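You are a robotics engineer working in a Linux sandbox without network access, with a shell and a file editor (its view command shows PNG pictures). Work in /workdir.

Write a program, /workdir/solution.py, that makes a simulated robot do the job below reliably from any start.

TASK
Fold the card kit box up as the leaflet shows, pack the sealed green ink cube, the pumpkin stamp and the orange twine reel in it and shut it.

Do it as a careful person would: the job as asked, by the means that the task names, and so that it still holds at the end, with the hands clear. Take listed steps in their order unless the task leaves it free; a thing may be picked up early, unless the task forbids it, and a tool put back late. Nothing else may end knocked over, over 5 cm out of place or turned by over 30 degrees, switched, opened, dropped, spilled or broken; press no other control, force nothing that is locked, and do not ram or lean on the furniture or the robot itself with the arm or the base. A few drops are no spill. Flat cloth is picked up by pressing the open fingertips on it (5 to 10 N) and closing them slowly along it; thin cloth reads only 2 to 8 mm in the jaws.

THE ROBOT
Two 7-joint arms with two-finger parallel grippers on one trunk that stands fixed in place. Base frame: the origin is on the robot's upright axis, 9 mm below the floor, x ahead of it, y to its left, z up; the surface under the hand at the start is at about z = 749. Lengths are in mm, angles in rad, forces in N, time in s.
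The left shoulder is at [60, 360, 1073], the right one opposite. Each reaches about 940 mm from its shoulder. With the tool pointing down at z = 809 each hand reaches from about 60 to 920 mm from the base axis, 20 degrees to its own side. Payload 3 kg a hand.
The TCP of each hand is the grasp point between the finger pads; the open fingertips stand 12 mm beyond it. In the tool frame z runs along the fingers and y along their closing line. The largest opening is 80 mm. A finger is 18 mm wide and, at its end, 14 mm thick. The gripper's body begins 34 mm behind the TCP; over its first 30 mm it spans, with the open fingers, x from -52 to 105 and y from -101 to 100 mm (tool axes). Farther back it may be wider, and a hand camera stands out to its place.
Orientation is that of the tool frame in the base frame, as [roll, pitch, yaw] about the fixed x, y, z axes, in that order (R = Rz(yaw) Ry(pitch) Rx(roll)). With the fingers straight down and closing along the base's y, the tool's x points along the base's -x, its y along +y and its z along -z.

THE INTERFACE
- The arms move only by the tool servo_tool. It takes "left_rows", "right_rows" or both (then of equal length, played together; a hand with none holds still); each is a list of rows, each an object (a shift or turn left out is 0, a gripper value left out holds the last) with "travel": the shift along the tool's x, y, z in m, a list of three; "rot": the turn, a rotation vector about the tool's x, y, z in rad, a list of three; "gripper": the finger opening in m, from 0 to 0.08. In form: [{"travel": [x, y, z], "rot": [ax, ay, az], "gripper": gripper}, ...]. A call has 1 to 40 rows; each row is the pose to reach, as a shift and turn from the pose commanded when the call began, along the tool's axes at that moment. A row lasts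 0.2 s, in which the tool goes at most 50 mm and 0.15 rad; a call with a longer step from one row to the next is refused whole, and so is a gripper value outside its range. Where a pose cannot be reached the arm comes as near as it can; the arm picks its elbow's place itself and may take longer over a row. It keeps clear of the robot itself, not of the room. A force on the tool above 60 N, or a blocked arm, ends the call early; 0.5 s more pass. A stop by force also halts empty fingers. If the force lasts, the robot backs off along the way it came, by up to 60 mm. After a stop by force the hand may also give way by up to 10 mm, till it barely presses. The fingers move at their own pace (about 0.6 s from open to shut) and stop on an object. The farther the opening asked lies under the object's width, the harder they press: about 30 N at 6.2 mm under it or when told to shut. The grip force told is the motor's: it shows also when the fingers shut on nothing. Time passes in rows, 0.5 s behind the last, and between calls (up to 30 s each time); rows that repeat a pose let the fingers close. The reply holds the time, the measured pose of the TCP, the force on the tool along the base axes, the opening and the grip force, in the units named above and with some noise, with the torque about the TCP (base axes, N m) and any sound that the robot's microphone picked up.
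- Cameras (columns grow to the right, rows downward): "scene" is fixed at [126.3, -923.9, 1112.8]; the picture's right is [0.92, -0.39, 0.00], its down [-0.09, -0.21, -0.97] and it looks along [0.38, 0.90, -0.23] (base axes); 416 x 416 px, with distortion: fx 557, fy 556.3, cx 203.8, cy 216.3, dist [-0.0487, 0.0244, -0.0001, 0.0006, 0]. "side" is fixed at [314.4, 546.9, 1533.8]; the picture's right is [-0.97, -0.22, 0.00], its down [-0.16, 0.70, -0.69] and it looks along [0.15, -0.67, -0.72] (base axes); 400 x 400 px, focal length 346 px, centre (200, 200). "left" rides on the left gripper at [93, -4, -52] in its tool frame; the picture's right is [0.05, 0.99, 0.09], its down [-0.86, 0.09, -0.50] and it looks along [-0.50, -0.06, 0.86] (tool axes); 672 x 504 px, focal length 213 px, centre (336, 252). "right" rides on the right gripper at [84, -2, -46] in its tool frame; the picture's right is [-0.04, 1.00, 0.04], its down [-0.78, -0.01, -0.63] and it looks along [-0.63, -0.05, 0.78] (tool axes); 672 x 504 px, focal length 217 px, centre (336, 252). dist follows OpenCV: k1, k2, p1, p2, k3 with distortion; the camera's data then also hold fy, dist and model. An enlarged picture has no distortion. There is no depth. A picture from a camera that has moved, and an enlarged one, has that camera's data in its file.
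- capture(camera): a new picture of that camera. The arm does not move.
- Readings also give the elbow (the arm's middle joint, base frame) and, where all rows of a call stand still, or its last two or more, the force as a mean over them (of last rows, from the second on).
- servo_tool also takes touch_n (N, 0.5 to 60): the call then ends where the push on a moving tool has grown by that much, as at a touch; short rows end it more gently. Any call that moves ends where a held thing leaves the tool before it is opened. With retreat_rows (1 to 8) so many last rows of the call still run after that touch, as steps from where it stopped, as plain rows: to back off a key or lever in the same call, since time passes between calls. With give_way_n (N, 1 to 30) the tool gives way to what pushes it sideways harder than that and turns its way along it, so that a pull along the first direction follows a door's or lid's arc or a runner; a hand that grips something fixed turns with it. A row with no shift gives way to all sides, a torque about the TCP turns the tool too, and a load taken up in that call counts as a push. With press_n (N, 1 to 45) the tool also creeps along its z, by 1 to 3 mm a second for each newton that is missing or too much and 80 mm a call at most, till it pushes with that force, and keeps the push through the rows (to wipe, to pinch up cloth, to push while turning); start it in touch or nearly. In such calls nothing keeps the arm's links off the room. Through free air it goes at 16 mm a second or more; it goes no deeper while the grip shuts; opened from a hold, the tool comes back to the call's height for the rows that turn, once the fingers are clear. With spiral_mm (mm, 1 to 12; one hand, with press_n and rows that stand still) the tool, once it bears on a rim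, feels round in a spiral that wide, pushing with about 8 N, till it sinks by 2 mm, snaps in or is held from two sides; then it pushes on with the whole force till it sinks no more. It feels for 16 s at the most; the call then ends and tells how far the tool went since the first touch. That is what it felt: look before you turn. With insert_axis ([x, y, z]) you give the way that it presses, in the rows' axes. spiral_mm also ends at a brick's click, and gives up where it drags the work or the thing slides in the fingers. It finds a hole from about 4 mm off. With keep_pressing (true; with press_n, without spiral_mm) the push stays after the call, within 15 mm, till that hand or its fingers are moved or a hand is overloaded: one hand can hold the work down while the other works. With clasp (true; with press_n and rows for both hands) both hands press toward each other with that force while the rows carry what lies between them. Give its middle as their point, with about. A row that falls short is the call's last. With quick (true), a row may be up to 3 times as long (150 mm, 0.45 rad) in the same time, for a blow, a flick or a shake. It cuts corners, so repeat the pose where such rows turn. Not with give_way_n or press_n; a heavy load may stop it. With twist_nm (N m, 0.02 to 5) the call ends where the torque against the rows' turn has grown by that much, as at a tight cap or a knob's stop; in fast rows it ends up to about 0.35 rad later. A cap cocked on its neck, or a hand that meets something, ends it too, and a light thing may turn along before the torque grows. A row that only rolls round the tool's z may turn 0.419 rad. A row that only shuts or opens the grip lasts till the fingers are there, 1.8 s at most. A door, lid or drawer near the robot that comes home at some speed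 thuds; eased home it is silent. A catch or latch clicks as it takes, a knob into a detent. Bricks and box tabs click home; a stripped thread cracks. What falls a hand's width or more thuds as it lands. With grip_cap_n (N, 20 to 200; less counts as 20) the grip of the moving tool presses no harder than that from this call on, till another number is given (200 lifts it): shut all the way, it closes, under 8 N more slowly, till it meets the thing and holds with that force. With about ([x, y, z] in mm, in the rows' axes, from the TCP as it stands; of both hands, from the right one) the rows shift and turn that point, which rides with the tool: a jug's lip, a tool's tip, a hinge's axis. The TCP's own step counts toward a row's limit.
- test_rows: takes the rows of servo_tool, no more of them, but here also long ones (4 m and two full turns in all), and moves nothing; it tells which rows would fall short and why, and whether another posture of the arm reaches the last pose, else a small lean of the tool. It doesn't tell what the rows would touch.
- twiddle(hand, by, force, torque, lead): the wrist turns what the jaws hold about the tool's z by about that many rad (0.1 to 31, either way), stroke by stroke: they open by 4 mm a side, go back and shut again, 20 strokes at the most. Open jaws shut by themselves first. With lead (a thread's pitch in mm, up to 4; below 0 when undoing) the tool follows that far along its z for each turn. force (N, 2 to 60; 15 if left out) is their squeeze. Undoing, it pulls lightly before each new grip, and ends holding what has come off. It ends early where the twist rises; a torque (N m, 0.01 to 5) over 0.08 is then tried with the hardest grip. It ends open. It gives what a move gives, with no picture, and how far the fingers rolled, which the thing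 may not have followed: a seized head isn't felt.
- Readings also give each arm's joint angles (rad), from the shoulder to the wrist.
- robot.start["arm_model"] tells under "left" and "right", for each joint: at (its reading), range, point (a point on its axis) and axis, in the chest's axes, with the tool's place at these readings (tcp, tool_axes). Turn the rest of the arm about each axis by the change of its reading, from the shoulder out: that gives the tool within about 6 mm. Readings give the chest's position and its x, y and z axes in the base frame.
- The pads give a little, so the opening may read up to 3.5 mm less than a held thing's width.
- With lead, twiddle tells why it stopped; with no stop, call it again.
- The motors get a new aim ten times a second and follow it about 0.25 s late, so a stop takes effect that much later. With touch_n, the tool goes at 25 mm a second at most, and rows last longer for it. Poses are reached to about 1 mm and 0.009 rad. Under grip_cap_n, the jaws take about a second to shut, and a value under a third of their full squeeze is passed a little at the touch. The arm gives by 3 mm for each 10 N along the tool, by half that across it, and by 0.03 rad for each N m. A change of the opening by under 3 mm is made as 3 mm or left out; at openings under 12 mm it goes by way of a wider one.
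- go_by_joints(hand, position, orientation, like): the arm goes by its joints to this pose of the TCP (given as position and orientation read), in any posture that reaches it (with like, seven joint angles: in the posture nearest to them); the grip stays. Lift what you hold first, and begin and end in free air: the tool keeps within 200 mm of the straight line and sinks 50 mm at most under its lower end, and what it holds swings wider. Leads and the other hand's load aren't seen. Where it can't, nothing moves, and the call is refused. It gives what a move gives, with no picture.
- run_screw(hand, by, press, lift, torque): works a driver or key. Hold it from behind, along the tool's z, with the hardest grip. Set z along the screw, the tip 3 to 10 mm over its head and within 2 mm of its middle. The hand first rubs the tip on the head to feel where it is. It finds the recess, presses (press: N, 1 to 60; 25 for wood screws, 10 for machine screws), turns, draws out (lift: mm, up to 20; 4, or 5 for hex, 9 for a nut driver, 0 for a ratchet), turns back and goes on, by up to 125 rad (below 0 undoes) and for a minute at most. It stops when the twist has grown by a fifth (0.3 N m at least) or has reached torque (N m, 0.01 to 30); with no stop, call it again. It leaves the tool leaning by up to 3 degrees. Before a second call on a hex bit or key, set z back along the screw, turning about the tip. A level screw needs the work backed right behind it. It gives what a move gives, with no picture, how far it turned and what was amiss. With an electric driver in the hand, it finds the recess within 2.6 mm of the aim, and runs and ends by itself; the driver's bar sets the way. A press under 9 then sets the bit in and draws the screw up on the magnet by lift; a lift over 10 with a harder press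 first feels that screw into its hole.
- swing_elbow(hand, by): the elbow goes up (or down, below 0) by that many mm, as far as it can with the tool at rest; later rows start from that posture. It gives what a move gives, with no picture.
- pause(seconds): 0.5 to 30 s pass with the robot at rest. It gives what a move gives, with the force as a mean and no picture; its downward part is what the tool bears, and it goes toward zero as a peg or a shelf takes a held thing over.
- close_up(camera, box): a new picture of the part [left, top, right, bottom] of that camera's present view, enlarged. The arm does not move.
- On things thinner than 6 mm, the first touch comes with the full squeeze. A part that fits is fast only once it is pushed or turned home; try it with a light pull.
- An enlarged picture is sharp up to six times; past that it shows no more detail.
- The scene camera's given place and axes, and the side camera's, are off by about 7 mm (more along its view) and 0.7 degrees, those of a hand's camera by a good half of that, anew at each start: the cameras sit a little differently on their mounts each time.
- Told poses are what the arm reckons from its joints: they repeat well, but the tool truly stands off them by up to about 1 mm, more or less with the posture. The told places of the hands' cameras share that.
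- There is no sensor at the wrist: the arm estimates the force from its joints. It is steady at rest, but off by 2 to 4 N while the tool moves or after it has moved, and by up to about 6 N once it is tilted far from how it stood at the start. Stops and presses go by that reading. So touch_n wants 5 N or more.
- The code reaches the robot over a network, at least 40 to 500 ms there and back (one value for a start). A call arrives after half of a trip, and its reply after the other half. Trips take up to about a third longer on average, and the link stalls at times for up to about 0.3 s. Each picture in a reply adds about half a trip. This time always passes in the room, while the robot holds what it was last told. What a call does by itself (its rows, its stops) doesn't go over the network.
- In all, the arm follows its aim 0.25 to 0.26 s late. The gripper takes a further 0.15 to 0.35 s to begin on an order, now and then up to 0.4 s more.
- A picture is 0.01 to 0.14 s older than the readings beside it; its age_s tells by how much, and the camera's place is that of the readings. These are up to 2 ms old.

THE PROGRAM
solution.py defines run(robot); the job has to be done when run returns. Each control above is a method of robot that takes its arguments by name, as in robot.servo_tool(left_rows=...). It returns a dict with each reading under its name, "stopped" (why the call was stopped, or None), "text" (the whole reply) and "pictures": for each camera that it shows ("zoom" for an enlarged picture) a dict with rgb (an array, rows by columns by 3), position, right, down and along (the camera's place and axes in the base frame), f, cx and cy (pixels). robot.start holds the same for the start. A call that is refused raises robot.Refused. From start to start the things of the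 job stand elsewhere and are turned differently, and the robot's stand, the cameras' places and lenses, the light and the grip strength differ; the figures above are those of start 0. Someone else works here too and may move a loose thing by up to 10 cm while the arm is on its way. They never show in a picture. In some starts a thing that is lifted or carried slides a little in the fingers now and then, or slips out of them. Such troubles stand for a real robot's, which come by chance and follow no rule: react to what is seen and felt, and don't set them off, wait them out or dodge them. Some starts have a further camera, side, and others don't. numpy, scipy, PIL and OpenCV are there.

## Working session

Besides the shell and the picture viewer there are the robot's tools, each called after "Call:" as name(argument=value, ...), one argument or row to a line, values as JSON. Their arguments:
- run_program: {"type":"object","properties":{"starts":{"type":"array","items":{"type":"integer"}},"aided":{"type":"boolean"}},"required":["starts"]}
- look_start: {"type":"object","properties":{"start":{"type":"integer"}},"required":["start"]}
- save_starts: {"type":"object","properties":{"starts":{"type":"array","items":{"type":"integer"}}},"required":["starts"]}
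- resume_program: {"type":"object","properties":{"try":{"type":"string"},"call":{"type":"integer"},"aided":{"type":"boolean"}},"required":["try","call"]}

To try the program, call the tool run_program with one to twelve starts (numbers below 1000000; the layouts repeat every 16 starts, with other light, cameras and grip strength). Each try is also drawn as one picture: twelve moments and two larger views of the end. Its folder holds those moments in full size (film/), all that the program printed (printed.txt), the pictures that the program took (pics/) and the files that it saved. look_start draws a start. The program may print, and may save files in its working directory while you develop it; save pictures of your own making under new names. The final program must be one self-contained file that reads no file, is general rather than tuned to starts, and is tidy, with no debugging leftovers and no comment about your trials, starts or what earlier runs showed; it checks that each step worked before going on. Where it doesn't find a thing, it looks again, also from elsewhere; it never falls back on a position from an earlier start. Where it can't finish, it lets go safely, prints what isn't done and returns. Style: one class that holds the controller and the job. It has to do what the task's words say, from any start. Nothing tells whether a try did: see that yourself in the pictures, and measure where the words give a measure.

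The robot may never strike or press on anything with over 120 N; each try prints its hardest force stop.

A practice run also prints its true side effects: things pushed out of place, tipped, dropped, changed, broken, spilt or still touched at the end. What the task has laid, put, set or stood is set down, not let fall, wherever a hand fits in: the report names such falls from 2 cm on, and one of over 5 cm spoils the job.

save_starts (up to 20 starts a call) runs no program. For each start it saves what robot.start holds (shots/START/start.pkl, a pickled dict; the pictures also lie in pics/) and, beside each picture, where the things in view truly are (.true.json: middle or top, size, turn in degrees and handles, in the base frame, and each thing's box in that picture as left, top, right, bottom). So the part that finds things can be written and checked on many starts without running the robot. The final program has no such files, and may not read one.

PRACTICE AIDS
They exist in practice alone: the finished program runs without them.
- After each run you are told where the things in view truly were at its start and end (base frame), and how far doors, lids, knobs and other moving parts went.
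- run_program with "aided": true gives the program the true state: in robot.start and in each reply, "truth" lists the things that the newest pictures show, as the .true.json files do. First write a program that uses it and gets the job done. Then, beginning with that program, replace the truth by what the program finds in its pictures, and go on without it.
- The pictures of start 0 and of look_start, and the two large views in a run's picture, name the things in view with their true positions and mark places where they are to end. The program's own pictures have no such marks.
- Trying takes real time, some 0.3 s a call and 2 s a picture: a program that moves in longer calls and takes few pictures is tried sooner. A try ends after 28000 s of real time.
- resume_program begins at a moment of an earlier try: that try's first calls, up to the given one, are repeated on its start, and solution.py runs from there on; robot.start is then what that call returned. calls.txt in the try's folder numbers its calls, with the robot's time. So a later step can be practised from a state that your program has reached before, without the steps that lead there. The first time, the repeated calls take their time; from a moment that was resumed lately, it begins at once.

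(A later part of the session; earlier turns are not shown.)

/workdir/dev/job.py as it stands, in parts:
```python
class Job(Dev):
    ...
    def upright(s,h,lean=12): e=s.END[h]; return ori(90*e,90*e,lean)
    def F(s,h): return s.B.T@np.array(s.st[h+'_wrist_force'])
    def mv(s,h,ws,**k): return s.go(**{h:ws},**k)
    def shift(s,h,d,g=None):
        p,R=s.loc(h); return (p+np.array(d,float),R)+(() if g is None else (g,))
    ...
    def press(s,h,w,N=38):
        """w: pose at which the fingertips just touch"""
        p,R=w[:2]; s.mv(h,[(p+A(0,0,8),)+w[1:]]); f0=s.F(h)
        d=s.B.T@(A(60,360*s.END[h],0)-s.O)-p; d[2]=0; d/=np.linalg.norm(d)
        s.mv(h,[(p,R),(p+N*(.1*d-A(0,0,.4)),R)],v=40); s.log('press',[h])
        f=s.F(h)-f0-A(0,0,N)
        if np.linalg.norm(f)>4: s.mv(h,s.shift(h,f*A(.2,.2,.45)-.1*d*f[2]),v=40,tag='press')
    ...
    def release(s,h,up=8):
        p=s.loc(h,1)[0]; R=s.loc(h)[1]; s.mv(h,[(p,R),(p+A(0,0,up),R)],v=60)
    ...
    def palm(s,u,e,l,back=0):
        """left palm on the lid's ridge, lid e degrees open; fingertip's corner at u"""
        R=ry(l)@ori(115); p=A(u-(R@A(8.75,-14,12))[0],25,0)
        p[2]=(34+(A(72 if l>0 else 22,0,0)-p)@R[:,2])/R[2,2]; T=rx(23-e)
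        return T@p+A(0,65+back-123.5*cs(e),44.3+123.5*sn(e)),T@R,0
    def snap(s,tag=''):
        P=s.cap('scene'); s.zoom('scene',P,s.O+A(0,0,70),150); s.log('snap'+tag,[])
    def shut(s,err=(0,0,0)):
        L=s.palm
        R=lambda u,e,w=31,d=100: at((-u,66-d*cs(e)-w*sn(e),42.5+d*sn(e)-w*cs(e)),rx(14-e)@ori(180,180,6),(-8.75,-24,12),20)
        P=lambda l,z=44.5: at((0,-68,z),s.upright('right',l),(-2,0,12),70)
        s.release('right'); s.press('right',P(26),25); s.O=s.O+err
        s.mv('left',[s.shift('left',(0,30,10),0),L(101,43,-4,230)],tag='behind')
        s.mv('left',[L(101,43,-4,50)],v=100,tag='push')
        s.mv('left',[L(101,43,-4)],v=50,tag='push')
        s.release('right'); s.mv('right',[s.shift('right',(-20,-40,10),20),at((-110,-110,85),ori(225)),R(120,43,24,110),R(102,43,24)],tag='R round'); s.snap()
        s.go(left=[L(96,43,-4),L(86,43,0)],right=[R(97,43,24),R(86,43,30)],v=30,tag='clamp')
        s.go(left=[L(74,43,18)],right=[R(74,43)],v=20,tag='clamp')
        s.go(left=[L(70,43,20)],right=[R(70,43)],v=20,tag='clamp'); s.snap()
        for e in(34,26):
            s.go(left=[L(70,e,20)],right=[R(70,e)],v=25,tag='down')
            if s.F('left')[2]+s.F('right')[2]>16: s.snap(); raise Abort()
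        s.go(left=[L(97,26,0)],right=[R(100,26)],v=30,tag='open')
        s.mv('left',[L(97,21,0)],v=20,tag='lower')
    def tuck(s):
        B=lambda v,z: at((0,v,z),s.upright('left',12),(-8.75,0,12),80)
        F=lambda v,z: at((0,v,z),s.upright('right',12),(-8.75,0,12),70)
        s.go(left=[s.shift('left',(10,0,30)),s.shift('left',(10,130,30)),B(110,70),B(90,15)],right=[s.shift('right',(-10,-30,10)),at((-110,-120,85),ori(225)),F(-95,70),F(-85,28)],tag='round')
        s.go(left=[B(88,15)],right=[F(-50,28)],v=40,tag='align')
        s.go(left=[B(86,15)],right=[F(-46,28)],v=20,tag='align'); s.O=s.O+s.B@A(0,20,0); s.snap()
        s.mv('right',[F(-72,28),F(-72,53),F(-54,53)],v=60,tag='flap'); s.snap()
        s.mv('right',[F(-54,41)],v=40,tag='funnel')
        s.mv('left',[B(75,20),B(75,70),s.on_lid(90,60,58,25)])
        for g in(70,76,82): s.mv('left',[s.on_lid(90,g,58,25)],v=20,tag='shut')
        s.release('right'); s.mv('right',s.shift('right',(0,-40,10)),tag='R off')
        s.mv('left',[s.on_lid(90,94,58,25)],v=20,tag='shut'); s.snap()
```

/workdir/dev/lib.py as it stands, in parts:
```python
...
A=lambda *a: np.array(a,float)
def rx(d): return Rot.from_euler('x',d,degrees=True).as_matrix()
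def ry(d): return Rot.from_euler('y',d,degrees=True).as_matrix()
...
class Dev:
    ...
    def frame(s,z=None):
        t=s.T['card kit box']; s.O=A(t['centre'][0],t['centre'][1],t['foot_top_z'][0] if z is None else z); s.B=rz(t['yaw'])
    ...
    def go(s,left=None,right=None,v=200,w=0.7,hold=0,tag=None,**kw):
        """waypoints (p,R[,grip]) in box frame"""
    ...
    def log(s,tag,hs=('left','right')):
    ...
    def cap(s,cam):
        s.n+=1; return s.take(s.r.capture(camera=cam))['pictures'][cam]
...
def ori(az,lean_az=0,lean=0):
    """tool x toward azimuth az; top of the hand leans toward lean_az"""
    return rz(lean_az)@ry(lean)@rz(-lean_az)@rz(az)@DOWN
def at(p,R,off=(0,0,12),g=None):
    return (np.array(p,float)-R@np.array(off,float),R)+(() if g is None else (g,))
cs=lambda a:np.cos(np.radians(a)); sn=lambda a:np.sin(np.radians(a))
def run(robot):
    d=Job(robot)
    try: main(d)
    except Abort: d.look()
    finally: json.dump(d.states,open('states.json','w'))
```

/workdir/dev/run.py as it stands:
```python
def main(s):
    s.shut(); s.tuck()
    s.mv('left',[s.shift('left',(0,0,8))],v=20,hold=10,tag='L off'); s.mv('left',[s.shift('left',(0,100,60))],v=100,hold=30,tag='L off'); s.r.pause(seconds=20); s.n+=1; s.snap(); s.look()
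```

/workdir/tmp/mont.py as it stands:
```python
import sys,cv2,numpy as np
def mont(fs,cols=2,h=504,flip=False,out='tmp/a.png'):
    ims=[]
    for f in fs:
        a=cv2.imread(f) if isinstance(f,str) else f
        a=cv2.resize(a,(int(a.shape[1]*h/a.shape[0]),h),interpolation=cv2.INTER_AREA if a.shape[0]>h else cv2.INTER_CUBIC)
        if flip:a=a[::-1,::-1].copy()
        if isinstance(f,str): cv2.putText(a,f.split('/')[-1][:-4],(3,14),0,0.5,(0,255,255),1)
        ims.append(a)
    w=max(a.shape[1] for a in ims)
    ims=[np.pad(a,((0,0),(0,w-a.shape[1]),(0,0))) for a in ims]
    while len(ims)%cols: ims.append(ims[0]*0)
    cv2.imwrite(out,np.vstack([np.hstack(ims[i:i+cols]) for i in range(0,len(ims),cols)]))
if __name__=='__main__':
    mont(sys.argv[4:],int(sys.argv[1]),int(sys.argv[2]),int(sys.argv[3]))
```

View /workdir/tmp/a.png

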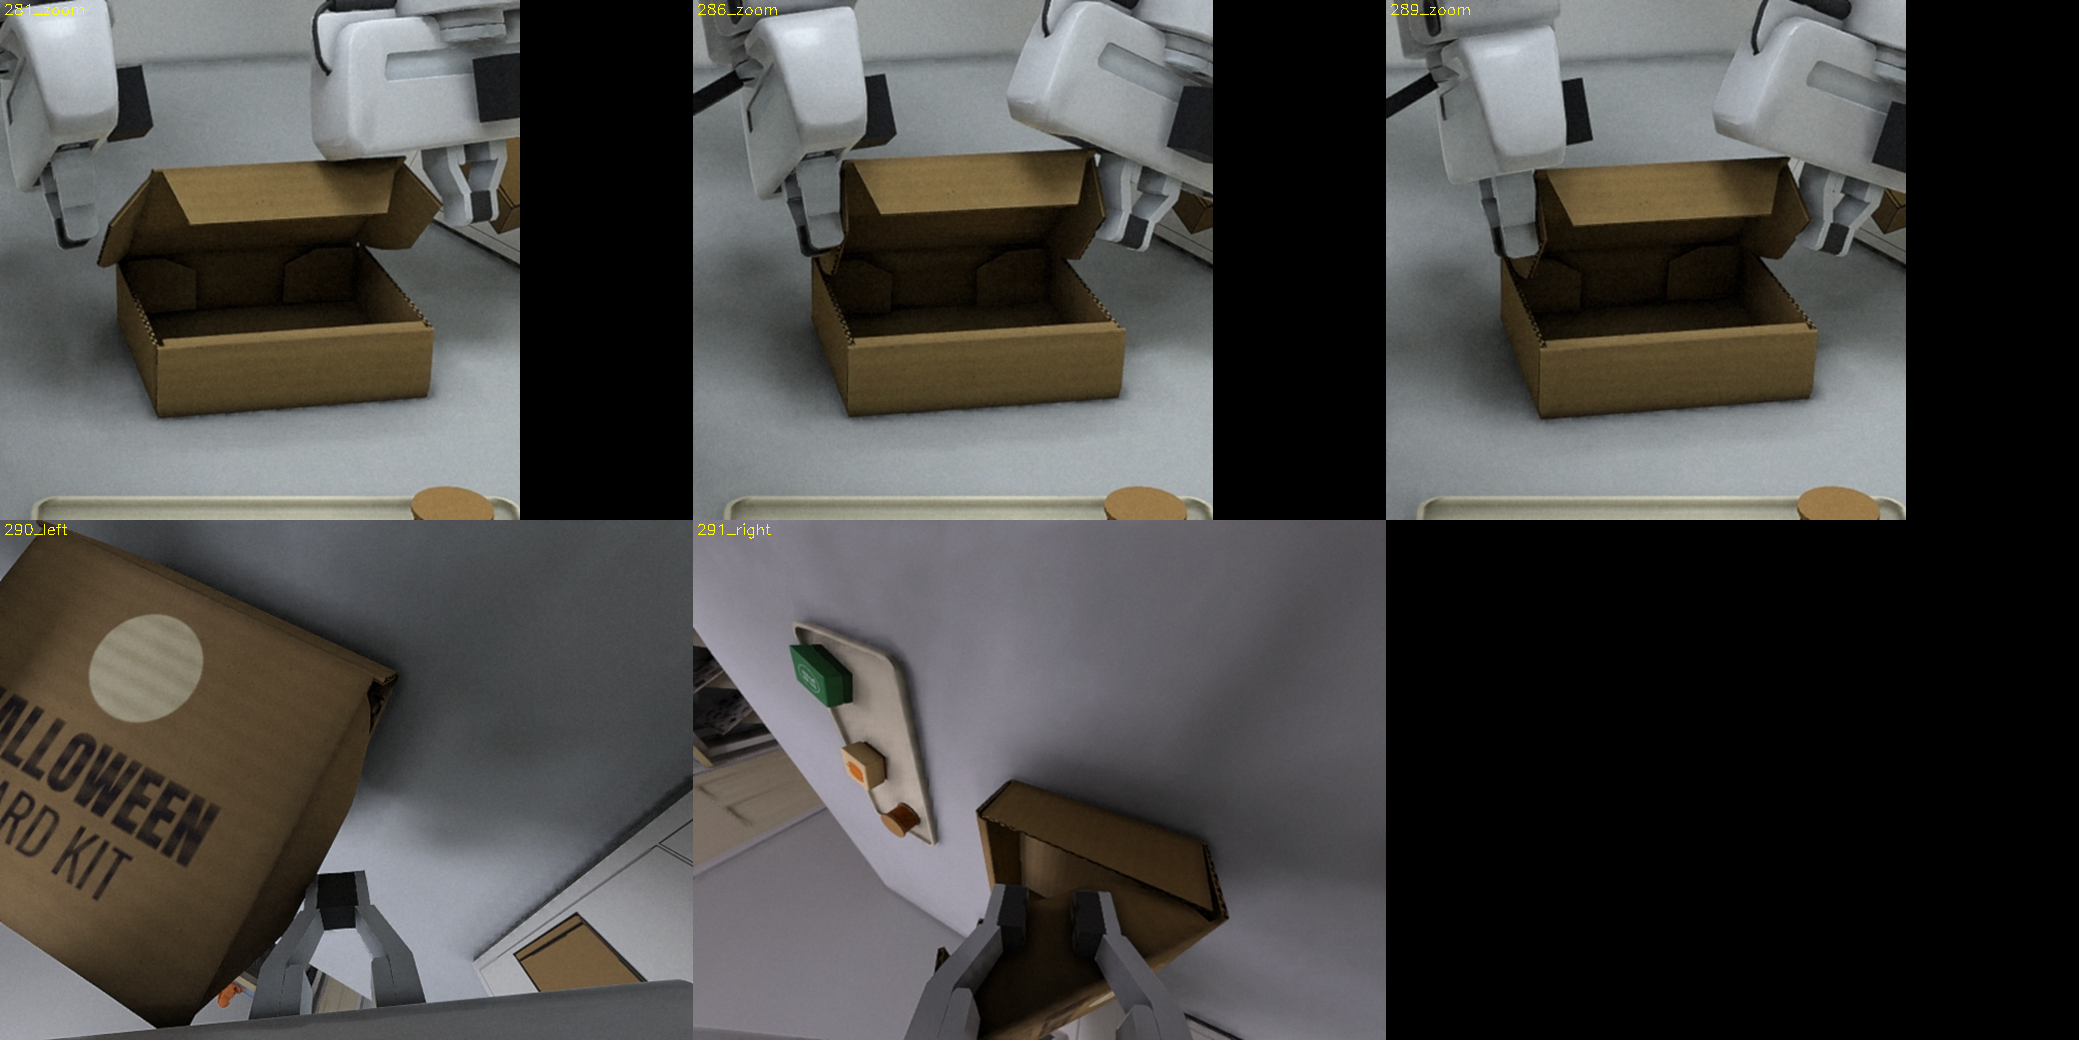

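```bash
cd /workdir
python3 - <<'E'
s=open('/workdir/dev/job.py').read()
s=s.replace("R=ry(l)@ori(115); p=A(u-(R@A(8.75,-14,12))[0],25,0)","R=ry(l)@ori(112); p=A(u-(R@A(8.75,-14,12))[0],21,0)").replace("T=rx(23-e)","T=rx(28-e)").replace("A(0,65+back-123.5*cs(e),44.3","A(0,66+back-123.5*cs(e),43.8")
i=s.index('    def shut(s'); j=s.index('    def tuck(s')
t=s[i:j].replace(',43',',52').replace('for e in(34,26)','for e in(41,34,26)').replace('rx(14-e)','rx(18-e)').replace('w=31,d=100','w=31,d=102').replace('L(101,52,-4,230)','L(101,52,-4,215)')
s=s[:i]+t+s[j:]
s=s.replace("s.shift('left',(10,130,30)),B(110,70),B(90,15)]","s.shift('left',(10,130,30)),B(110,80),B(90,15)]")
open('/workdir/dev/job.py','w').write(s)
E
sh dev/mk 58 227
```

```text
dry ok, about 55 s
```

Call:
resume_program(
  try="058_start1",
  call=227,
  aided=true,
)

```text
start 1: the program ran to its end; ended at 468 s after 46 calls; force stops 0; side effects: none; picture: runs/063_start1/film.png
truly, at the start (base frame, mm): card kit box middle [438.0, 200.0, 737.0], turned 0.0 degrees; sealed green ink cube middle [403.0, -104.0, 750.0], turned -125.0 degrees; card kit box inside top [438.0, 202.0, 738.0], turned 0.0 degrees; pumpkin stamp middle [492.0, -105.0, 751.0], turned 155.0 degrees; orange twine reel middle [568.0, -84.0, 752.0], turned -177.0 degrees; card kit box right side middle [535.0, 199.0, 737.0], turned to 0.0 degrees (shut 90.0, open 0.0); card kit box right back ear middle [535.0, 286.0, 737.0], turned to 0.0 degrees (shut 90.0, open 0.0); card kit box right front ear middle [535.0, 111.0, 737.0], turned to -0.0 degrees (shut 90.0, open 0.0); kit box leaflet middle [839.0, 225.0, 868.0], turned -72.0 degrees; kit goods tray middle [489.0, -88.0, 741.0], turned -98.0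 degrees; card kit box back wall middle [438.0, 287.0, 737.0], turned to -0.0 degrees (shut 90.0, open 0.0); card kit box front wall middle [438.0, 113.0, 737.0], turned to -0.0 degrees (shut 90.0, open 0.0); card kit box right lid wing middle [526.0, 371.0, 737.0], turned to 0.0 degrees (shut 90.0, open 0.0); card kit box wall top middle [438.0, 89.0, 737.0], turned to -0.0 degrees (shut 90.0, open 0.0); card kit box inner wall middle [437.0, 65.0, 737.0], turned to 0.0 degrees (shut 90.0, open 0.0); card kit box lid middle [439.0, 369.0, 737.0], turned to -0.0 degrees (shut 90.0, open 0.0)
truly, at the end (base frame, mm): card kit box middle [530.0, 161.0, 737.0], turned 2.0 degrees; sealed green ink cube middle [403.0, -104.0, 750.0], turned -125.0 degrees; card kit box inside top [530.0, 163.0, 738.0], turned 2.0 degrees; pumpkin stamp middle [492.0, -105.0, 751.0], turned 155.0 degrees; orange twine reel middle [568.0, -84.0, 752.0], turned -177.0 degrees; card kit box wall top middle [533.0, 98.0, 779.0], turned to 80.6 degrees (shut 90.0, open 0.0); card kit box front wall middle [533.0, 95.0, 758.0], turned to 89.3 degrees (shut 90.0, open 0.0); card kit box lid flap middle [532.0, 106.0, 763.0], turned to 92.3 degrees (shut 90.0, open 0.0); card kit box inner wall middle [532.0, 102.0, 759.0], turned to 98.3 degrees (shut 90.0, open 0.0); card kit box lid middle [530.0, 167.0, 778.0], turned to 90.3 degrees (shut 90.0, open 0.0); card kit box back wall middle [528.0, 228.0, 758.0], turned to 89.2 degrees (shut 90.0, open 0.0); card kit box right back ear middle [582.0, 226.0, 758.0], turned to 90.5 degrees (shut 90.0, open 0.0); card kit box right lid wing middle [603.0, 167.0, 763.0], turned to 87.0 degrees (shut 90.0, open 0.0); card kit box left lid wing middle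 [458.0, 162.0, 763.0], turned to 87.0 degrees (shut 90.0, open 0.0); card kit box right side middle [607.0, 164.0, 758.0], turned to 88.8 degrees (shut 90.0, open 0.0); card kit box left side middle [454.0, 159.0, 758.0], turned to 88.8 degrees (shut 90.0, open 0.0)
truly, parts that move: card kit box right side turns from 90 (shut) to 0 (open) degrees: 0 at the start, 0 to 90.3 on the way, 88.8 at the end; card kit box right back ear turns from 90 (shut) to 0 (open) degrees: 0 at the start, 0 to 102.8 on the way, 90.5 at the end; card kit box right front ear turns from 90 (shut) to 0 (open) degrees: -0 at the start, -0 to -0 on the way, -0 at the end; card kit box back wall turns from 90 (shut) to 0 (open) degrees: -0 at the start, -0 to 89.2 on the way, 89.2 at the end; card kit box front wall turns from 90 (shut) to 0 (open) degrees: -0 at the start, -0 to 89.6 on the way, 89.3 at the end; card kit box right lid wing turns from 90 (shut) to 0 (open) degrees: 0 at the start, 0 to 87.7 on the way, 87 at the end; card kit box wall top turns from 90 (shut) to 0 (open) degrees: -0 at the start, -0 to 80.6 on the way, 80.6 at the end; card kit box inner wall turns from 90 (shut) to 0 (open) degrees: 0 at the start, 0 to 98.3 on the way, 98.3 at the end
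[1.7 0.3 1.1] F[2.9 0.1 2.1] g0.0 w-0.3 r[-81.5 -4.5 86.2] e[-1.5 0.5 -0.6] F[-5.9 0.6 1.8] g19.9 w-0.9 | Rbe=93 lid=62 Rw=84 Lw=96 box[530, 149, 737],0,0
245 down: l[90.9 -20.8 70.8] e[1.5 -0.8 2.4] F[3.3 0.5 4.5] g0.0 w-0.4 r[-81.7 -9.4 77.8] e[-1.7 0.4 -0. ] F[-3.9 -0.7 0.5] g19.9 w-0.9 | Rs=90 Rbe=100 lid=64 Rw=87 Lw=95 fl=92 box[530, 149, 737],-1,0
246 down: l[91. -23.5 58.7] e[1.7 -1. 2.5] F[2.7 -1.8 5.6] g0.0 w-0.4 r[-81.5 -13.7 65.9] e[-1.6 0.3 -1. ] F[-4.2 0.7 1.2] g19.9 w-0.9 | Rs=90 Rbe=103 lid=67 Rw=88 Lw=95 box[531, 152, 737],-1,0
247 open: l[113.5 -23.6 64.1] e[0.3 -0.7 -0.6] F[-0.5 -2.2 1.1] g0.0 w-0.6 r[-109.8 -13.6 66.7] e[0.1 0.4 -0.2] F[-0.3 -1.1 0.5] g19.9 w-0.9 | Rs=88 Ls=88 Rbe=89 Lbe=90 fw=89 lid=69 Rw=86 Lw=86 box[532, 154, 737],0,0
248 lower: l[114.4 -23.7 57.5] e[1.2 0.6 0.6] F[1.6 0.4 1.9] g0.0 w-0.7 | Rbe=89 lid=72 Rw=86 Lw=86 box[533, 154, 737],0,0
249 round: l[ 0. 101.2 24.8] e[0. 0.1 -0.1] F[-1. -1. 0.8] g80.0 w-0.6 r[-0.6 -95.3 37.9] e[-0.6 0.7 -0. ] F[0.5 -0.9 0.6] g70.2 w-1.1 | bw=86
250 align: l[-0.2 100. 25. ] e[-0.2 0.9 0.1] F[0.7 1.1 0.4] g80.0 w-0.6 r[-0.1 -60.9 37.8] e[-0.1 0.1 -0.1] F[-0.2 -2.1 0.5] g70.2 w-1.1 | lid=72 fl=92 box[530, 163, 737],2,0
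251 align: l[0.6 99.6 24.8] e[0.6 2.6 -0.1] F[-0.7 5.3 -0.2] g80.0 w-0.6 r[ 1. -59.7 37.6] e[1. -2.6 -0.3] F[-0.6 -6.9 1.1] g70.2 w-1.1 | fw=89 bw=86 lid=72 box[530, 164, 737],2,0
253 snap: | bw=86 lid=72
254 flap: r[ 0. -65.5 62.9] e[0. -0.5 -0. ] F[-0.1 -2.3 -0.5] g70.2 w-1.1 | fw=89 lid=71 fl=98 box[530, 161, 738],2,1
256 snap: | bw=86 lid=71 Lw=86 box[530, 161, 737],2,0
257 funnel: r[ 0.1 -64.8 57.6] e[0.1 0.2 6.7] F[-2. -3.8 13.2] g70.2 w-1.1 | fw=90 bw=86 lid=71 Lw=86 fl=98
259 shut: l[0.2 26.7 75.1] e[0.2 1.2 2.7] F[-0.8 2. 8.4] g70.2 w-0.5 | bw=86 lid=71 fl=97
260 shut: l[0.2 24.2 71.8] e[0.2 0.3 3.4] F[-1.4 1.9 10. ] g70.2 w-0.5 | Rbe=89 bw=87 lid=74 Rw=86 Lw=86 fl=105
261 shut: l[0.4 22.5 67.3] e[0.4 0. 3. ] F[-1.3 -0.9 6.5] g70.2 w-0.5 | Rbe=89 fw=89 bw=87 lid=81 Rw=86 Lw=86 fl=107
263 R off: r[ 1.1 -105.2 75.7] e[0.3 -0.2 0.2] F[-1.5 0.1 -0.3] g70.2 w-1.1 | fw=89 bw=88 lid=82 fl=93
264 shut: l[0.2 20.6 59.6] e[0.2 0.2 4. ] F[-2.4 0.2 9.6] g70.2 w-0.5 | Rs=89 Rbe=90 Lbe=91 bw=89 lid=90 Rw=87 Lw=87 fl=92
266 snap: | Rs=89 Rbe=90 Lbe=91 bw=89 lid=90 Rw=87 Lw=87
267 L off: l[-0.5 20.5 64. ] e[-0.5 0.1 0.4] F[0.3 0.8 -2.2] g69.8 w-0.5 | Ls=89 Lbe=91 bw=89 lid=90
268 L off: l[-0.2 120.7 123.8] e[-0.2 0.2 0.2] F[0.8 -0.5 0.5] g69.8 w-0.4 | 
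271 snap: | 
273 look: |
```

```bash
cd /workdir && head -13 runs/063*/printed.txt | cut -c1-230;  python3 tmp/mont.py 3 420 0 runs/063*/pics/*zoom*.png
```

```text
230 press: r[-0.1 -74.6 53.8] e[1.8 2. 9.4] F[2.4 0.9 19.1] g69.8 w-1.1 | Rs=88 Ls=88 Rfe=90? Lfe=90? Rbe=88 Lbe=94? fw=89 wt=81 iw=98 bw=45 lid=18 Rw=44 Lw=43 fl=92 box[530, 143, 737],2,0
231 press: r[-0.1 -74.6 53.8] e[1.7 2.1 11.6] F[-0.9 -0.5 24.3] g69.8 w-1.1 | fw=89
232 behind: l[116.7 213.1 107. ] e[0.3 0.1 -0.5] F[1. 0.1 0. ] g29.6 w-0.7 | Lbe=90 bw=44
233 push: l[116.3 48. 108.1] e[-0. -0. 0.6] F[0.2 1.7 1.5] g0.0 w-0.7 | bw=42 lid=72 fl=93
234 push: l[116.2 -2. 107.5] e[-0.2 0.1 0. ] F[0. 0.9 0.1] g0.0 w-0.7 | Rbe=88 lid=57 fl=93
236 R round: r[-112.4 10.8 103.6] e[-0.4 0.5 -0.2] F[-1.2 -0.4 1.5] g19.9 w-0.8 | Rbe=88 fw=89? bw=71 lid=57 box[531, 142, 737],2,0
238 snap: | 
239 clamp: l[104.8 -3.8 103.4] e[2.6 0.9 1.9] F[5.4 1.3 3.6] g0.0 w-0.3 r[-98.7 6.6 99.8] e[-2.8 1. -0.3] F[-7.4 1.2 1.9] g20.3 w-0.9 | Ls=89 bw=71 lid=57 Rw=54 Lw=65 box[529, 143, 737],2,0
240 clamp: l[96.7 -8.3 96.3] e[3.5 -0.1 2.7] F[7.8 0.3 5.3] g0.0 w-0.2 r[-86.7 5.3 98.9] e[-2.7 0.5 -0.6] F[-8.8 0.6 0.9] g20.3 w-0.9 | Ls=92 Lbe=90 fw=89 lid=56 Rw=81 Lw=79 box[534, 143, 737],1,0
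241 clamp: l[91.3 -8.3 94.5] e[1.9 -0.2 0.8] F[6. 1. 2.7] g0.0 w-0.2 r[-81.7 5.5 98.2] e[-1.7 0.6 -1.3] F[-7.3 1. 0.8] g19.9 w-0.9 | Rbe=88 lid=57 Rw=84 Lw=95 box[530, 145, 737],0,0
243 snap: | Rbe=88 lid=57 Lw=95
244 down: l[91.1 -16. 79.8] e[1.7 0.3 1.1] F[2.9 0.1 2.1] g0.0 w-0.3 r[-81.5 -4.5 86.2] e[-1.5 0.5 -0.6] F[-5.9 0.6 1.8] g19.9 w-0.9 | Rbe=93 lid=62 Rw=84 Lw=96 box[530, 149, 737],0,0
245 down: l[90.9 -20.8 70.8] e[1.5 -0.8 2.4] F[3.3 0.5 4.5] g0.0 w-0.4 r[-81.7 -9.4 77.8] e[-1.7 0.4 -0. ] F[-3.9 -0.7 0.5] g19.9 w-0.9 | Rs=90 Rbe=100 lid=64 Rw=87 Lw=95 fl=92 box[530, 149, 737],-1,0
```

View /workdir/tmp/a.png

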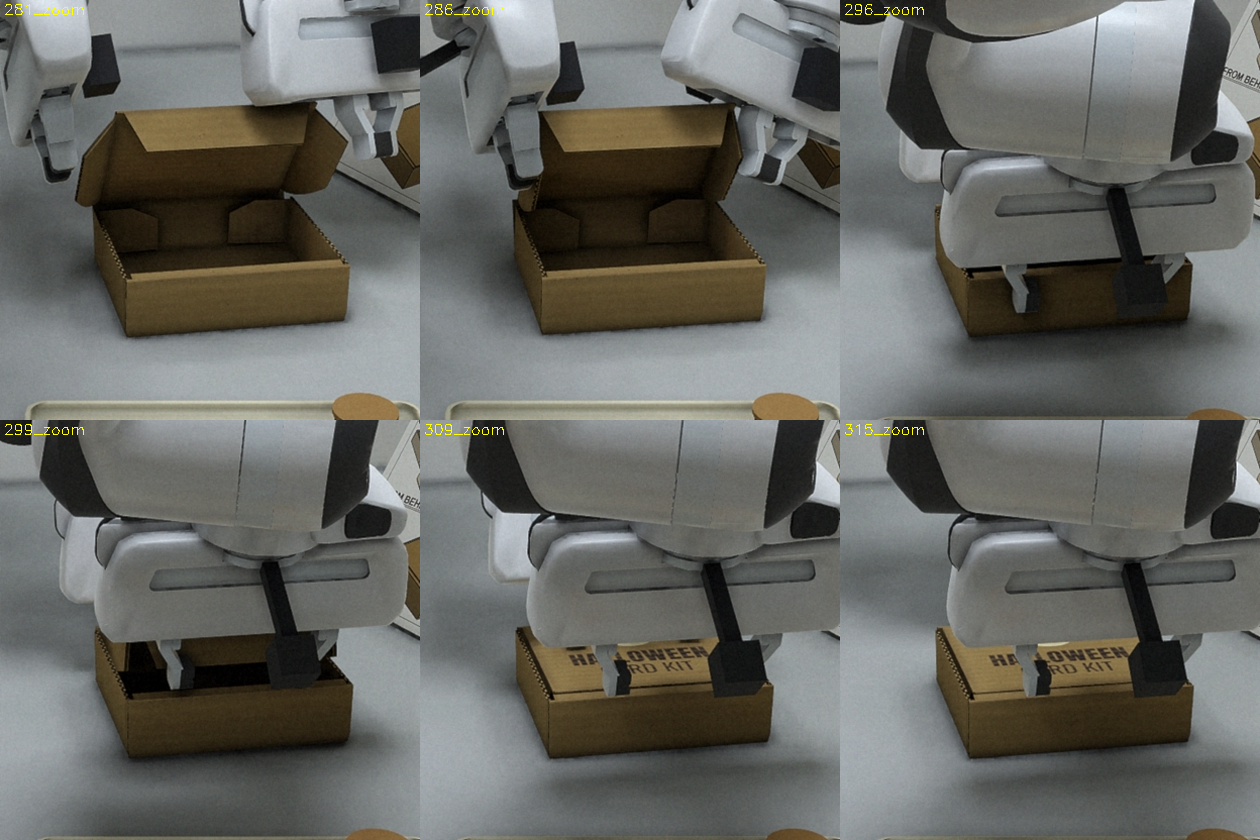

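```bash
cd /workdir
python3 - <<'E'
s=open('/workdir/dev/job.py').read()
i=s.index('    def shut(s'); j=s.index('    def tuck(s')
s=s[:i]+'''    def shut(s,errs=((0,0,0),)):
        L=s.palm; O=s.O
        R=lambda u,e,w=31,d=102: at((-u,66-d*cs(e)-w*sn(e),42.5+d*sn(e)-w*cs(e)),rx(18-e)@ori(180,180,6),(-8.75,-24,12),20)
        P=lambda l,z=44.5: at((0,-68,z),s.upright('right',l),(-2,0,12),70)
        B=lambda v: (A(116,v,95),ry(-4)@ori(112),0)
        s.release('right'); s.press('right',P(26),25); s.O=O+errs[0]
        s.mv('left',[s.shift('left',(0,30,10),0),B(230)])
        s.mv('left',[B(90)],v=100,tag='push')
        s.mv('left',[L(101,52,-4)],v=60,tag='push')
        s.release('right'); s.mv('right',[s.shift('right',(-20,-40,10),20),at((-110,-110,85),ori(225)),R(120,52,24,110),R(102,52,24)],tag='R round')
        for k,err in enumerate(errs):
            if k:
                s.go(left=[L(u,52,20),L(86,52,0),L(104,52,-4)],right=[R(u+2,52),R(86,52,30),R(104,52,24)],v=40); s.cap('scene'); s.log('again'); s.frame(735.3); s.O=s.O+err
            s.go(left=[L(96,52,-4),L(86,52,0)],right=[R(97,52,24),R(86,52,30)],v=30,tag='clamp')
            u=69
            for _ in range(3):
                s.go(left=[L(u,52,20)],right=[R(u+2,52)],v=20,tag='clamp'); f=(s.F('left')-s.F('right'))[0]/2
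                if f>10: break
                u-=2
            s.cap('scene'); s.log('',[])
            for e in(40,):
                s.go(left=[L(u,e,20)],right=[R(u+2,e)],v=25,tag='down')
                if s.F('left')[2]+s.F('right')[2]>16: s.snap()
'''+s[j:]
open('/workdir/dev/job.py','w').write(s)
open('/workdir/dev/run.py','w').write('''def main(s):
    s.shut(((0,0,0),(3,-6,0),(-3,6,0)))
''')
E
sh dev/mk 58 227
```

```text
dry ok, about 42 s
```

Call:
resume_program(
  try="058_start1",
  call=227,
  aided=true,
)

```text
start 1: the program ran to its end; ended at 429 s after 30 calls; force stops 0; side effects: kit box lid is still touched; picture: runs/064_start1/film.png
truly, at the start (base frame, mm): card kit box middle [438.0, 200.0, 737.0], turned 0.0 degrees; sealed green ink cube middle [403.0, -104.0, 750.0], turned -125.0 degrees; card kit box inside top [438.0, 202.0, 738.0], turned 0.0 degrees; pumpkin stamp middle [492.0, -105.0, 751.0], turned 155.0 degrees; orange twine reel middle [568.0, -84.0, 752.0], turned -177.0 degrees; card kit box right side middle [535.0, 199.0, 737.0], turned to 0.0 degrees (shut 90.0, open 0.0); card kit box right back ear middle [535.0, 286.0, 737.0], turned to 0.0 degrees (shut 90.0, open 0.0); card kit box right front ear middle [535.0, 111.0, 737.0], turned to -0.0 degrees (shut 90.0, open 0.0); kit box leaflet middle [839.0, 225.0, 868.0], turned -72.0 degrees; kit goods tray middle [489.0, -88.0, 741.0], turned -98.0 degrees; card kit box back wall middle [438.0, 287.0, 737.0], turned to -0.0 degrees (shut 90.0, open 0.0); card kit box front wall middle [438.0, 113.0, 737.0], turned to -0.0 degrees (shut 90.0, open 0.0); card kit box right lid wing middle [526.0, 371.0, 737.0], turned to 0.0 degrees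 (shut 90.0, open 0.0); card kit box wall top middle [438.0, 89.0, 737.0], turned to -0.0 degrees (shut 90.0, open 0.0); card kit box inner wall middle [437.0, 65.0, 737.0], turned to 0.0 degrees (shut 90.0, open 0.0); card kit box lid middle [439.0, 369.0, 737.0], turned to -0.0 degrees (shut 90.0, open 0.0)
truly, at the end (base frame, mm): card kit box middle [538.0, 11.0, 737.0], turned 42.0 degrees; sealed green ink cube middle [392.0, -137.0, 750.0], turned -133.0 degrees; card kit box inside top [537.0, 13.0, 738.0], turned 42.0 degrees; pumpkin stamp middle [479.0, -153.0, 751.0], turned 147.0 degrees; orange twine reel middle [559.0, -135.0, 752.0], turned 176.0 degrees; card kit box right lid wing middle [587.0, 77.0, 816.0], turned to 58.9 degrees (shut 90.0, open 0.0); card kit box lid middle [520.0, 33.0, 823.0], turned to 47.6 degrees (shut 90.0, open 0.0); card kit box left lid wing middle [464.0, -30.0, 818.0], turned to 43.3 degrees (shut 90.0, open 0.0); card kit box right side middle [596.0, 62.0, 758.0], turned to 88.3 degrees (shut 90.0, open 0.0); card kit box left back ear middle [456.0, 23.0, 758.0], turned to 89.5 degrees (shut 90.0, open 0.0); card kit box back wall middle [493.0, 63.0, 757.0], turned to 85.0 degrees (shut 90.0, open 0.0); card kit box left side middle [481.0, -40.0, 758.0], turned to 88.3 degrees (shut 90.0, open 0.0); card kit box lid flap middle [555.0, -7.0, 857.0], turned to 91.7 degrees (shut 90.0, open 0.0); card kit box right back ear middle [537.0, 95.0, 758.0], turned to 89.0 degrees (shut 90.0, open 0.0); card kit box wall top middle [581.0, -36.0, 779.0], turned to 80.6 degrees (shut 90.0, open 0.0); card kit box inner wall middle [578.0, -33.0, 759.0], turned to 98.3 degrees (shut 90.0, open 0.0)
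truly, parts that move: card kit box right side turns from 90 (shut) to 0 (open) degrees: 0 at the start, 0 to 88.5 on the way, 88.3 at the end; card kit box right back ear turns from 90 (shut) to 0 (open) degrees: 0 at the start, 0 to 90 on the way, 89 at the end; card kit box right front ear turns from 90 (shut) to 0 (open) degrees: -0 at the start, -0 to -0 on the way, -0 at the end; card kit box back wall turns from 90 (shut) to 0 (open) degrees: -0 at the start, -0 to 90.6 on the way, 85 at the end; card kit box front wall turns from 90 (shut) to 0 (open) degrees: -0 at the start, -0 to 89.6 on the way, 89.3 at the end; card kit box right lid wing turns from 90 (shut) to 0 (open) degrees: 0 at the start, 0 to 104.1 on the way, 58.9 at the end; card kit box wall top turns from 90 (shut) to 0 (open) degrees: -0 at the start, -0 to 80.6 on the way, 80.6 at the end; card kit box inner wall turns from 90 (shut) to 0 (open) degrees: 0 at the start, 0 to 98.3 on the way, 98.3 at the end
.6 0.7] F[10.6 1.6 0.7] g0.0 w-0.3 r[-81.2 -5.5 88.5] e[-2.3 0.2 3. ] F[-10.7 -2.1 7.6] g20.7 w-0.9 | Ls=88 Rbe=89 bw=87 lid=57 Rw=101 Lw=40 box[537, 125, 741],16,3
243 again: l[120. -2. 107.6] e[0.6 -0. -0.1] F[0.1 0.3 0.9] g0.0 w-0.3 r[-113.8 9.9 103.7] e[0.1 -0.5 -0.1] F[-0.9 -0.3 2.5] g19.9 w-0.8 | Rbe=89 Lbe=90 bw=80 lid=42 Rw=56 Lw=40 box[538, 110, 737],10,0
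244 clamp: l[102.5 -4.8 100.5] e[0.3 -0.1 -1. ] F[2.2 0.5 1.9] g0.0 w-0.2 r[-95.7 5.3 100.1] e[0.2 -0.3 -0. ] F[-2.8 -0.3 1.8] g19.9 w-0.9 | Rbe=88 bw=80 lid=45 Rw=68 Lw=53 box[550, 81, 737],11,0
245 clamp: l[89.3 -7.9 93.8] e[0.9 0.1 -0.3] F[4.5 0.7 -0.5] g0.0 w-0.1 r[-81.3 4.5 100.2] e[-0.3 -0.4 0.7] F[-5.2 -0.1 2.3] g20.3 w-0.9 | Lbe=90 bw=79 lid=46 Rw=101 Lw=45 box[554, 70, 737],22,0
246 clamp: l[86.5 -8.3 94.9] e[0.1 -0.6 0.2] F[1.7 -0.1 -1.6] g0.0 w-0.1 r[-78.7 4.5 99.8] e[0.2 -0.3 0.3] F[-1.9 0.5 1.2] g19.9 w-0.9 | Rbe=89 bw=80 lid=42 Rw=73 Lw=43 box[543, 58, 737],22,0
247 clamp: l[84.4 -7.5 96. ] e[0. -0.1 0.6] F[1.6 2.4 0.7] g0.0 w-0.1 r[-76.6 4.6 99.9] e[0.4 -0.3 0.4] F[-2.2 0.1 1.9] g19.9 w-0.9 | bw=81 lid=41 Rw=73 box[541, 58, 737],23,0
248 : | 
249 down: l[82.9 -16.2 81.6] e[0.6 0.1 1.9] F[1.7 1.7 3.3] g0.0 w-0.2 r[-74.8 -5.3 88.3] e[0.2 0.4 2.8] F[-1.6 1.6 7.2] g20.3 w-1.0 | Rs=88 Rbe=89 bw=86 lid=50 Rw=70 box[537, 57, 737],24,0
251 again: l[119.3 -1.6 108.1] e[-0.1 0.3 0.4] F[-0.8 -1.6 0.9] g0.0 w-0.2 r[-113.7 9.9 104.4] e[0.2 -0.5 0.6] F[-1.1 -0.5 1.7] g19.9 w-0.9 | Rs=88 Rbe=88 Lbe=90 bw=80 lid=41 Rw=57 box[541, 60, 737],21,0
252 clamp: l[102.1 -4.6 101.8] e[-0.1 0.1 0.3] F[2.8 0.1 -0.7] g0.0 w-0.1 r[-95.5 4.9 100.2] e[0.5 -0.7 0.1] F[-3.4 0.9 1.5] g19.9 w-1.0 | Rs=88 Rbe=89 bw=85 lid=40 Rw=67 Lw=51 box[549, 49, 739],22,1
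253 clamp: l[89.1 -7.9 94.4] e[0.7 0.1 0.3] F[6. 0.7 -1.5] g0.0 w-0.0 r[-81.6 3.8 100. ] e[-0.6 -1.1 0.5] F[-6.3 -0.5 2.5] g20.3 w-1.0 | Rbe=89 bw=83 lid=42 Rw=103 Lw=49 box[556, 37, 737],32,0
254 clamp: l[88.9 -6.6 95.8] e[2.6 1.1 1.1] F[9.1 1.4 0.2] g0.0 w-0.0 r[-80.8 4.1 99.5] e[-1.8 -0.7 -0. ] F[-10.5 -1.2 3.8] g20.3 w-1.0 | Rbe=89 bw=82 lid=42 Rw=104 box[558, 37, 738],32,1
255 clamp: l[83.8 -7.2 95.9] e[-0.6 0.2 0.5] F[0.6 0.4 0.7] g0.0 w-0.0 r[-76.9 4.2 99.2] e[0.1 -0.6 -0.3] F[-2.4 0.1 2.2] g19.9 w-1.1 | Rbe=88 bw=79 lid=39 Rw=68 Lw=43 box[547, 14, 737],39,0
256 : | Rw=67
257 down: l[82.4 -16.5 81. ] e[-0. -0.1 1.3] F[0.5 1.1 -1.3] g0.0 w-0.1 r[-74.2 -5.9 86.7] e[0.7 -0.2 1.2] F[-1.4 -0. 2.2] g19.9 w-1.0 | Rbe=89 bw=85 lid=48 Rw=59 box[539, 11, 737],42,0
```

```bash
cd /workdir && tmp/p 64 | head -14
```

```text
230 press: r[ 0 -75 53] F[2 0 17] g69 | Rs=88 Ls=88 Rbe=88 fw=89 wt=81 iw=98 bw=45 lid=18 Rw=44 Lw=43 fl=92 box[531, 143, 738],2,1
231 press: r[ 0 -75 53] F[1 -0 23] g69 | 
233 push: l[116 90 95] F[0 0 0 ] g0 | Rbe=89 fw=89 bw=84 lid=26
234 push: l[117 -2 107] F[1 -0 -1 ] g0 | Rbe=90 bw=91 lid=37
236 R round: r[-112 9 104] F[-2 0 1] g19 | lid=36 fl=92 box[531, 139, 737],2,0
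237 clamp: l[103 -4 101] F[2 1 0] g0 r[-96 5 100] F[-4 -0 1] g19 | Rbe=90 bw=90 lid=35 Rw=62 Lw=64 box[532, 137, 737],1,0
238 clamp: l[90 -7 94] F[8 0 0] g0 r[-83 5 100 ] F[-10 -0 2] g20 | Rbe=90 Lbe=90 bw=91 lid=36 Rw=95 Lw=48 box[536, 123, 738],15,0
239 clamp: l[89 -6 95] F[9 1 1] g0 r[-81 5 99] F[-12 -1 2] g20 | lid=37 Rw=102 box[538, 124, 738],16,1
240 : | Rw=102
241 down: l[89 -15 79 ] F[10 1 0] g0 r[-81 -5 88] F[-10 -2 7] g20 | Ls=88 Rbe=89 bw=87 lid=57 Rw=101 Lw=40 box[537, 125, 741],16,3
243 again: l[120 -2 107] F[0 0 0] g0 r[-113 9 103] F[-0 -0 2] g19 | Rbe=89 Lbe=90 bw=80 lid=42 Rw=56 Lw=40 box[538, 110, 737],10,0
244 clamp: l[102 -4 100] F[2 0 1] g0 r[-95 5 100] F[-2 -0 1] g19 | Rbe=88 bw=80 lid=45 Rw=68 Lw=53 box[550, 81, 737],11,0
245 clamp: l[89 -7 93] F[4 0 -0] g0 r[-81 4 100] F[-5 -0 2] g20 | Lbe=90 bw=79 lid=46 Rw=101 Lw=45 box[554, 70, 737],22,0
246 clamp: l[86 -8 94] F[1 -0 -1] g0 r[-78 4 99] F[-1 0 1] g19 | Rbe=89 bw=80 lid=42 Rw=73 Lw=43 box[543, 58, 737],22,0
```

```bash
cd /workdir
python3 - <<'E'
s=open('/workdir/dev/job.py').read()
s=s.replace("R=ry(l)@ori(112); p=A(u-(R@A(8.75,-14,12))[0],21,0)","R=ry(l)@ori(118); p=A(u-(R@A(8.75,-14,12))[0],25,0)").replace("T=rx(28-e)","T=rx(17-e)")
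i=s.index('    def shut(s'); j=s.index('    def tuck(s')
s=s[:i]+'''    def shut(s,err=(0,0,0),test=False):
        L=s.palm; E=53
        R=lambda u,e,l: at((-u,66-104*cs(e)-36*sn(e),42.5+104*sn(e)-36*cs(e)),rx(20-e)@ori(180,180,l),(-8.75,-24,12),20)
        P=lambda l,z=44.5: at((0,-68,z),s.upright('right',l),(-2,0,12),70)
        B=lambda v: (A(116,v,90),ori(118),0)
        s.release('right'); s.press('right',P(26),25); s.O=s.O+err
        s.mv('left',[s.shift('left',(0,30,10),0),B(240)])
        s.mv('left',[B(100)],v=100)
        s.mv('left',[L(101,E,0)],v=60,tag='push')
        s.release('right'); s.mv('right',[s.shift('right',(-20,-40,10),20),at((-110,-110,85),ori(225)),R(125,E-8,0),R(102,E,0)],tag='R round')
        s.go(left=[L(85,E,0)],right=[R(85,E,0)],v=30,tag='clamp')
        u=69
        for _ in range(3):
            s.go(left=[L(u,E,21)],right=[R(u+1,E,8)],v=20,tag='clamp'); f=(s.F('left')-s.F('right'))[0]/2
            if f>8: break
            u-=2
        s.snap()
        for e in(40,33,26):
            s.go(left=[L(u,e,21)],right=[R(u+1,e,8)],v=25,tag='down')
            if s.F('left')[2]+s.F('right')[2]>16: s.snap(); break
            if test: break
        if test:
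            s.go(left=[L(u,E,21),L(86,E,0),L(104,E,0)],right=[R(u+1,E,8),R(86,E,0),R(104,E,0)],v=40)
            s.go(left=[B(100),B(210)],right=[R(130,E,0),at((-110,-110,85),ori(225))],v=100); s.cap('scene'); s.frame(735.3); s.mv('right',P(26,70),tag='again'); return
        s.go(left=[L(97,26,0)],right=[R(100,26,8)],v=30,tag='open')
        s.mv('left',[L(97,23,0)],v=20,tag='lower')
'''+s[j:]
open('/workdir/dev/job.py','w').write(s)
open('/workdir/dev/run.py','w').write('''def main(s):
    for e in((0,0,0),(3,-7,0),(-3,7,0)): s.shut(e,True)
''')
E
sh dev/mk 58 227
```

```text
dry ok, about 90 s
```

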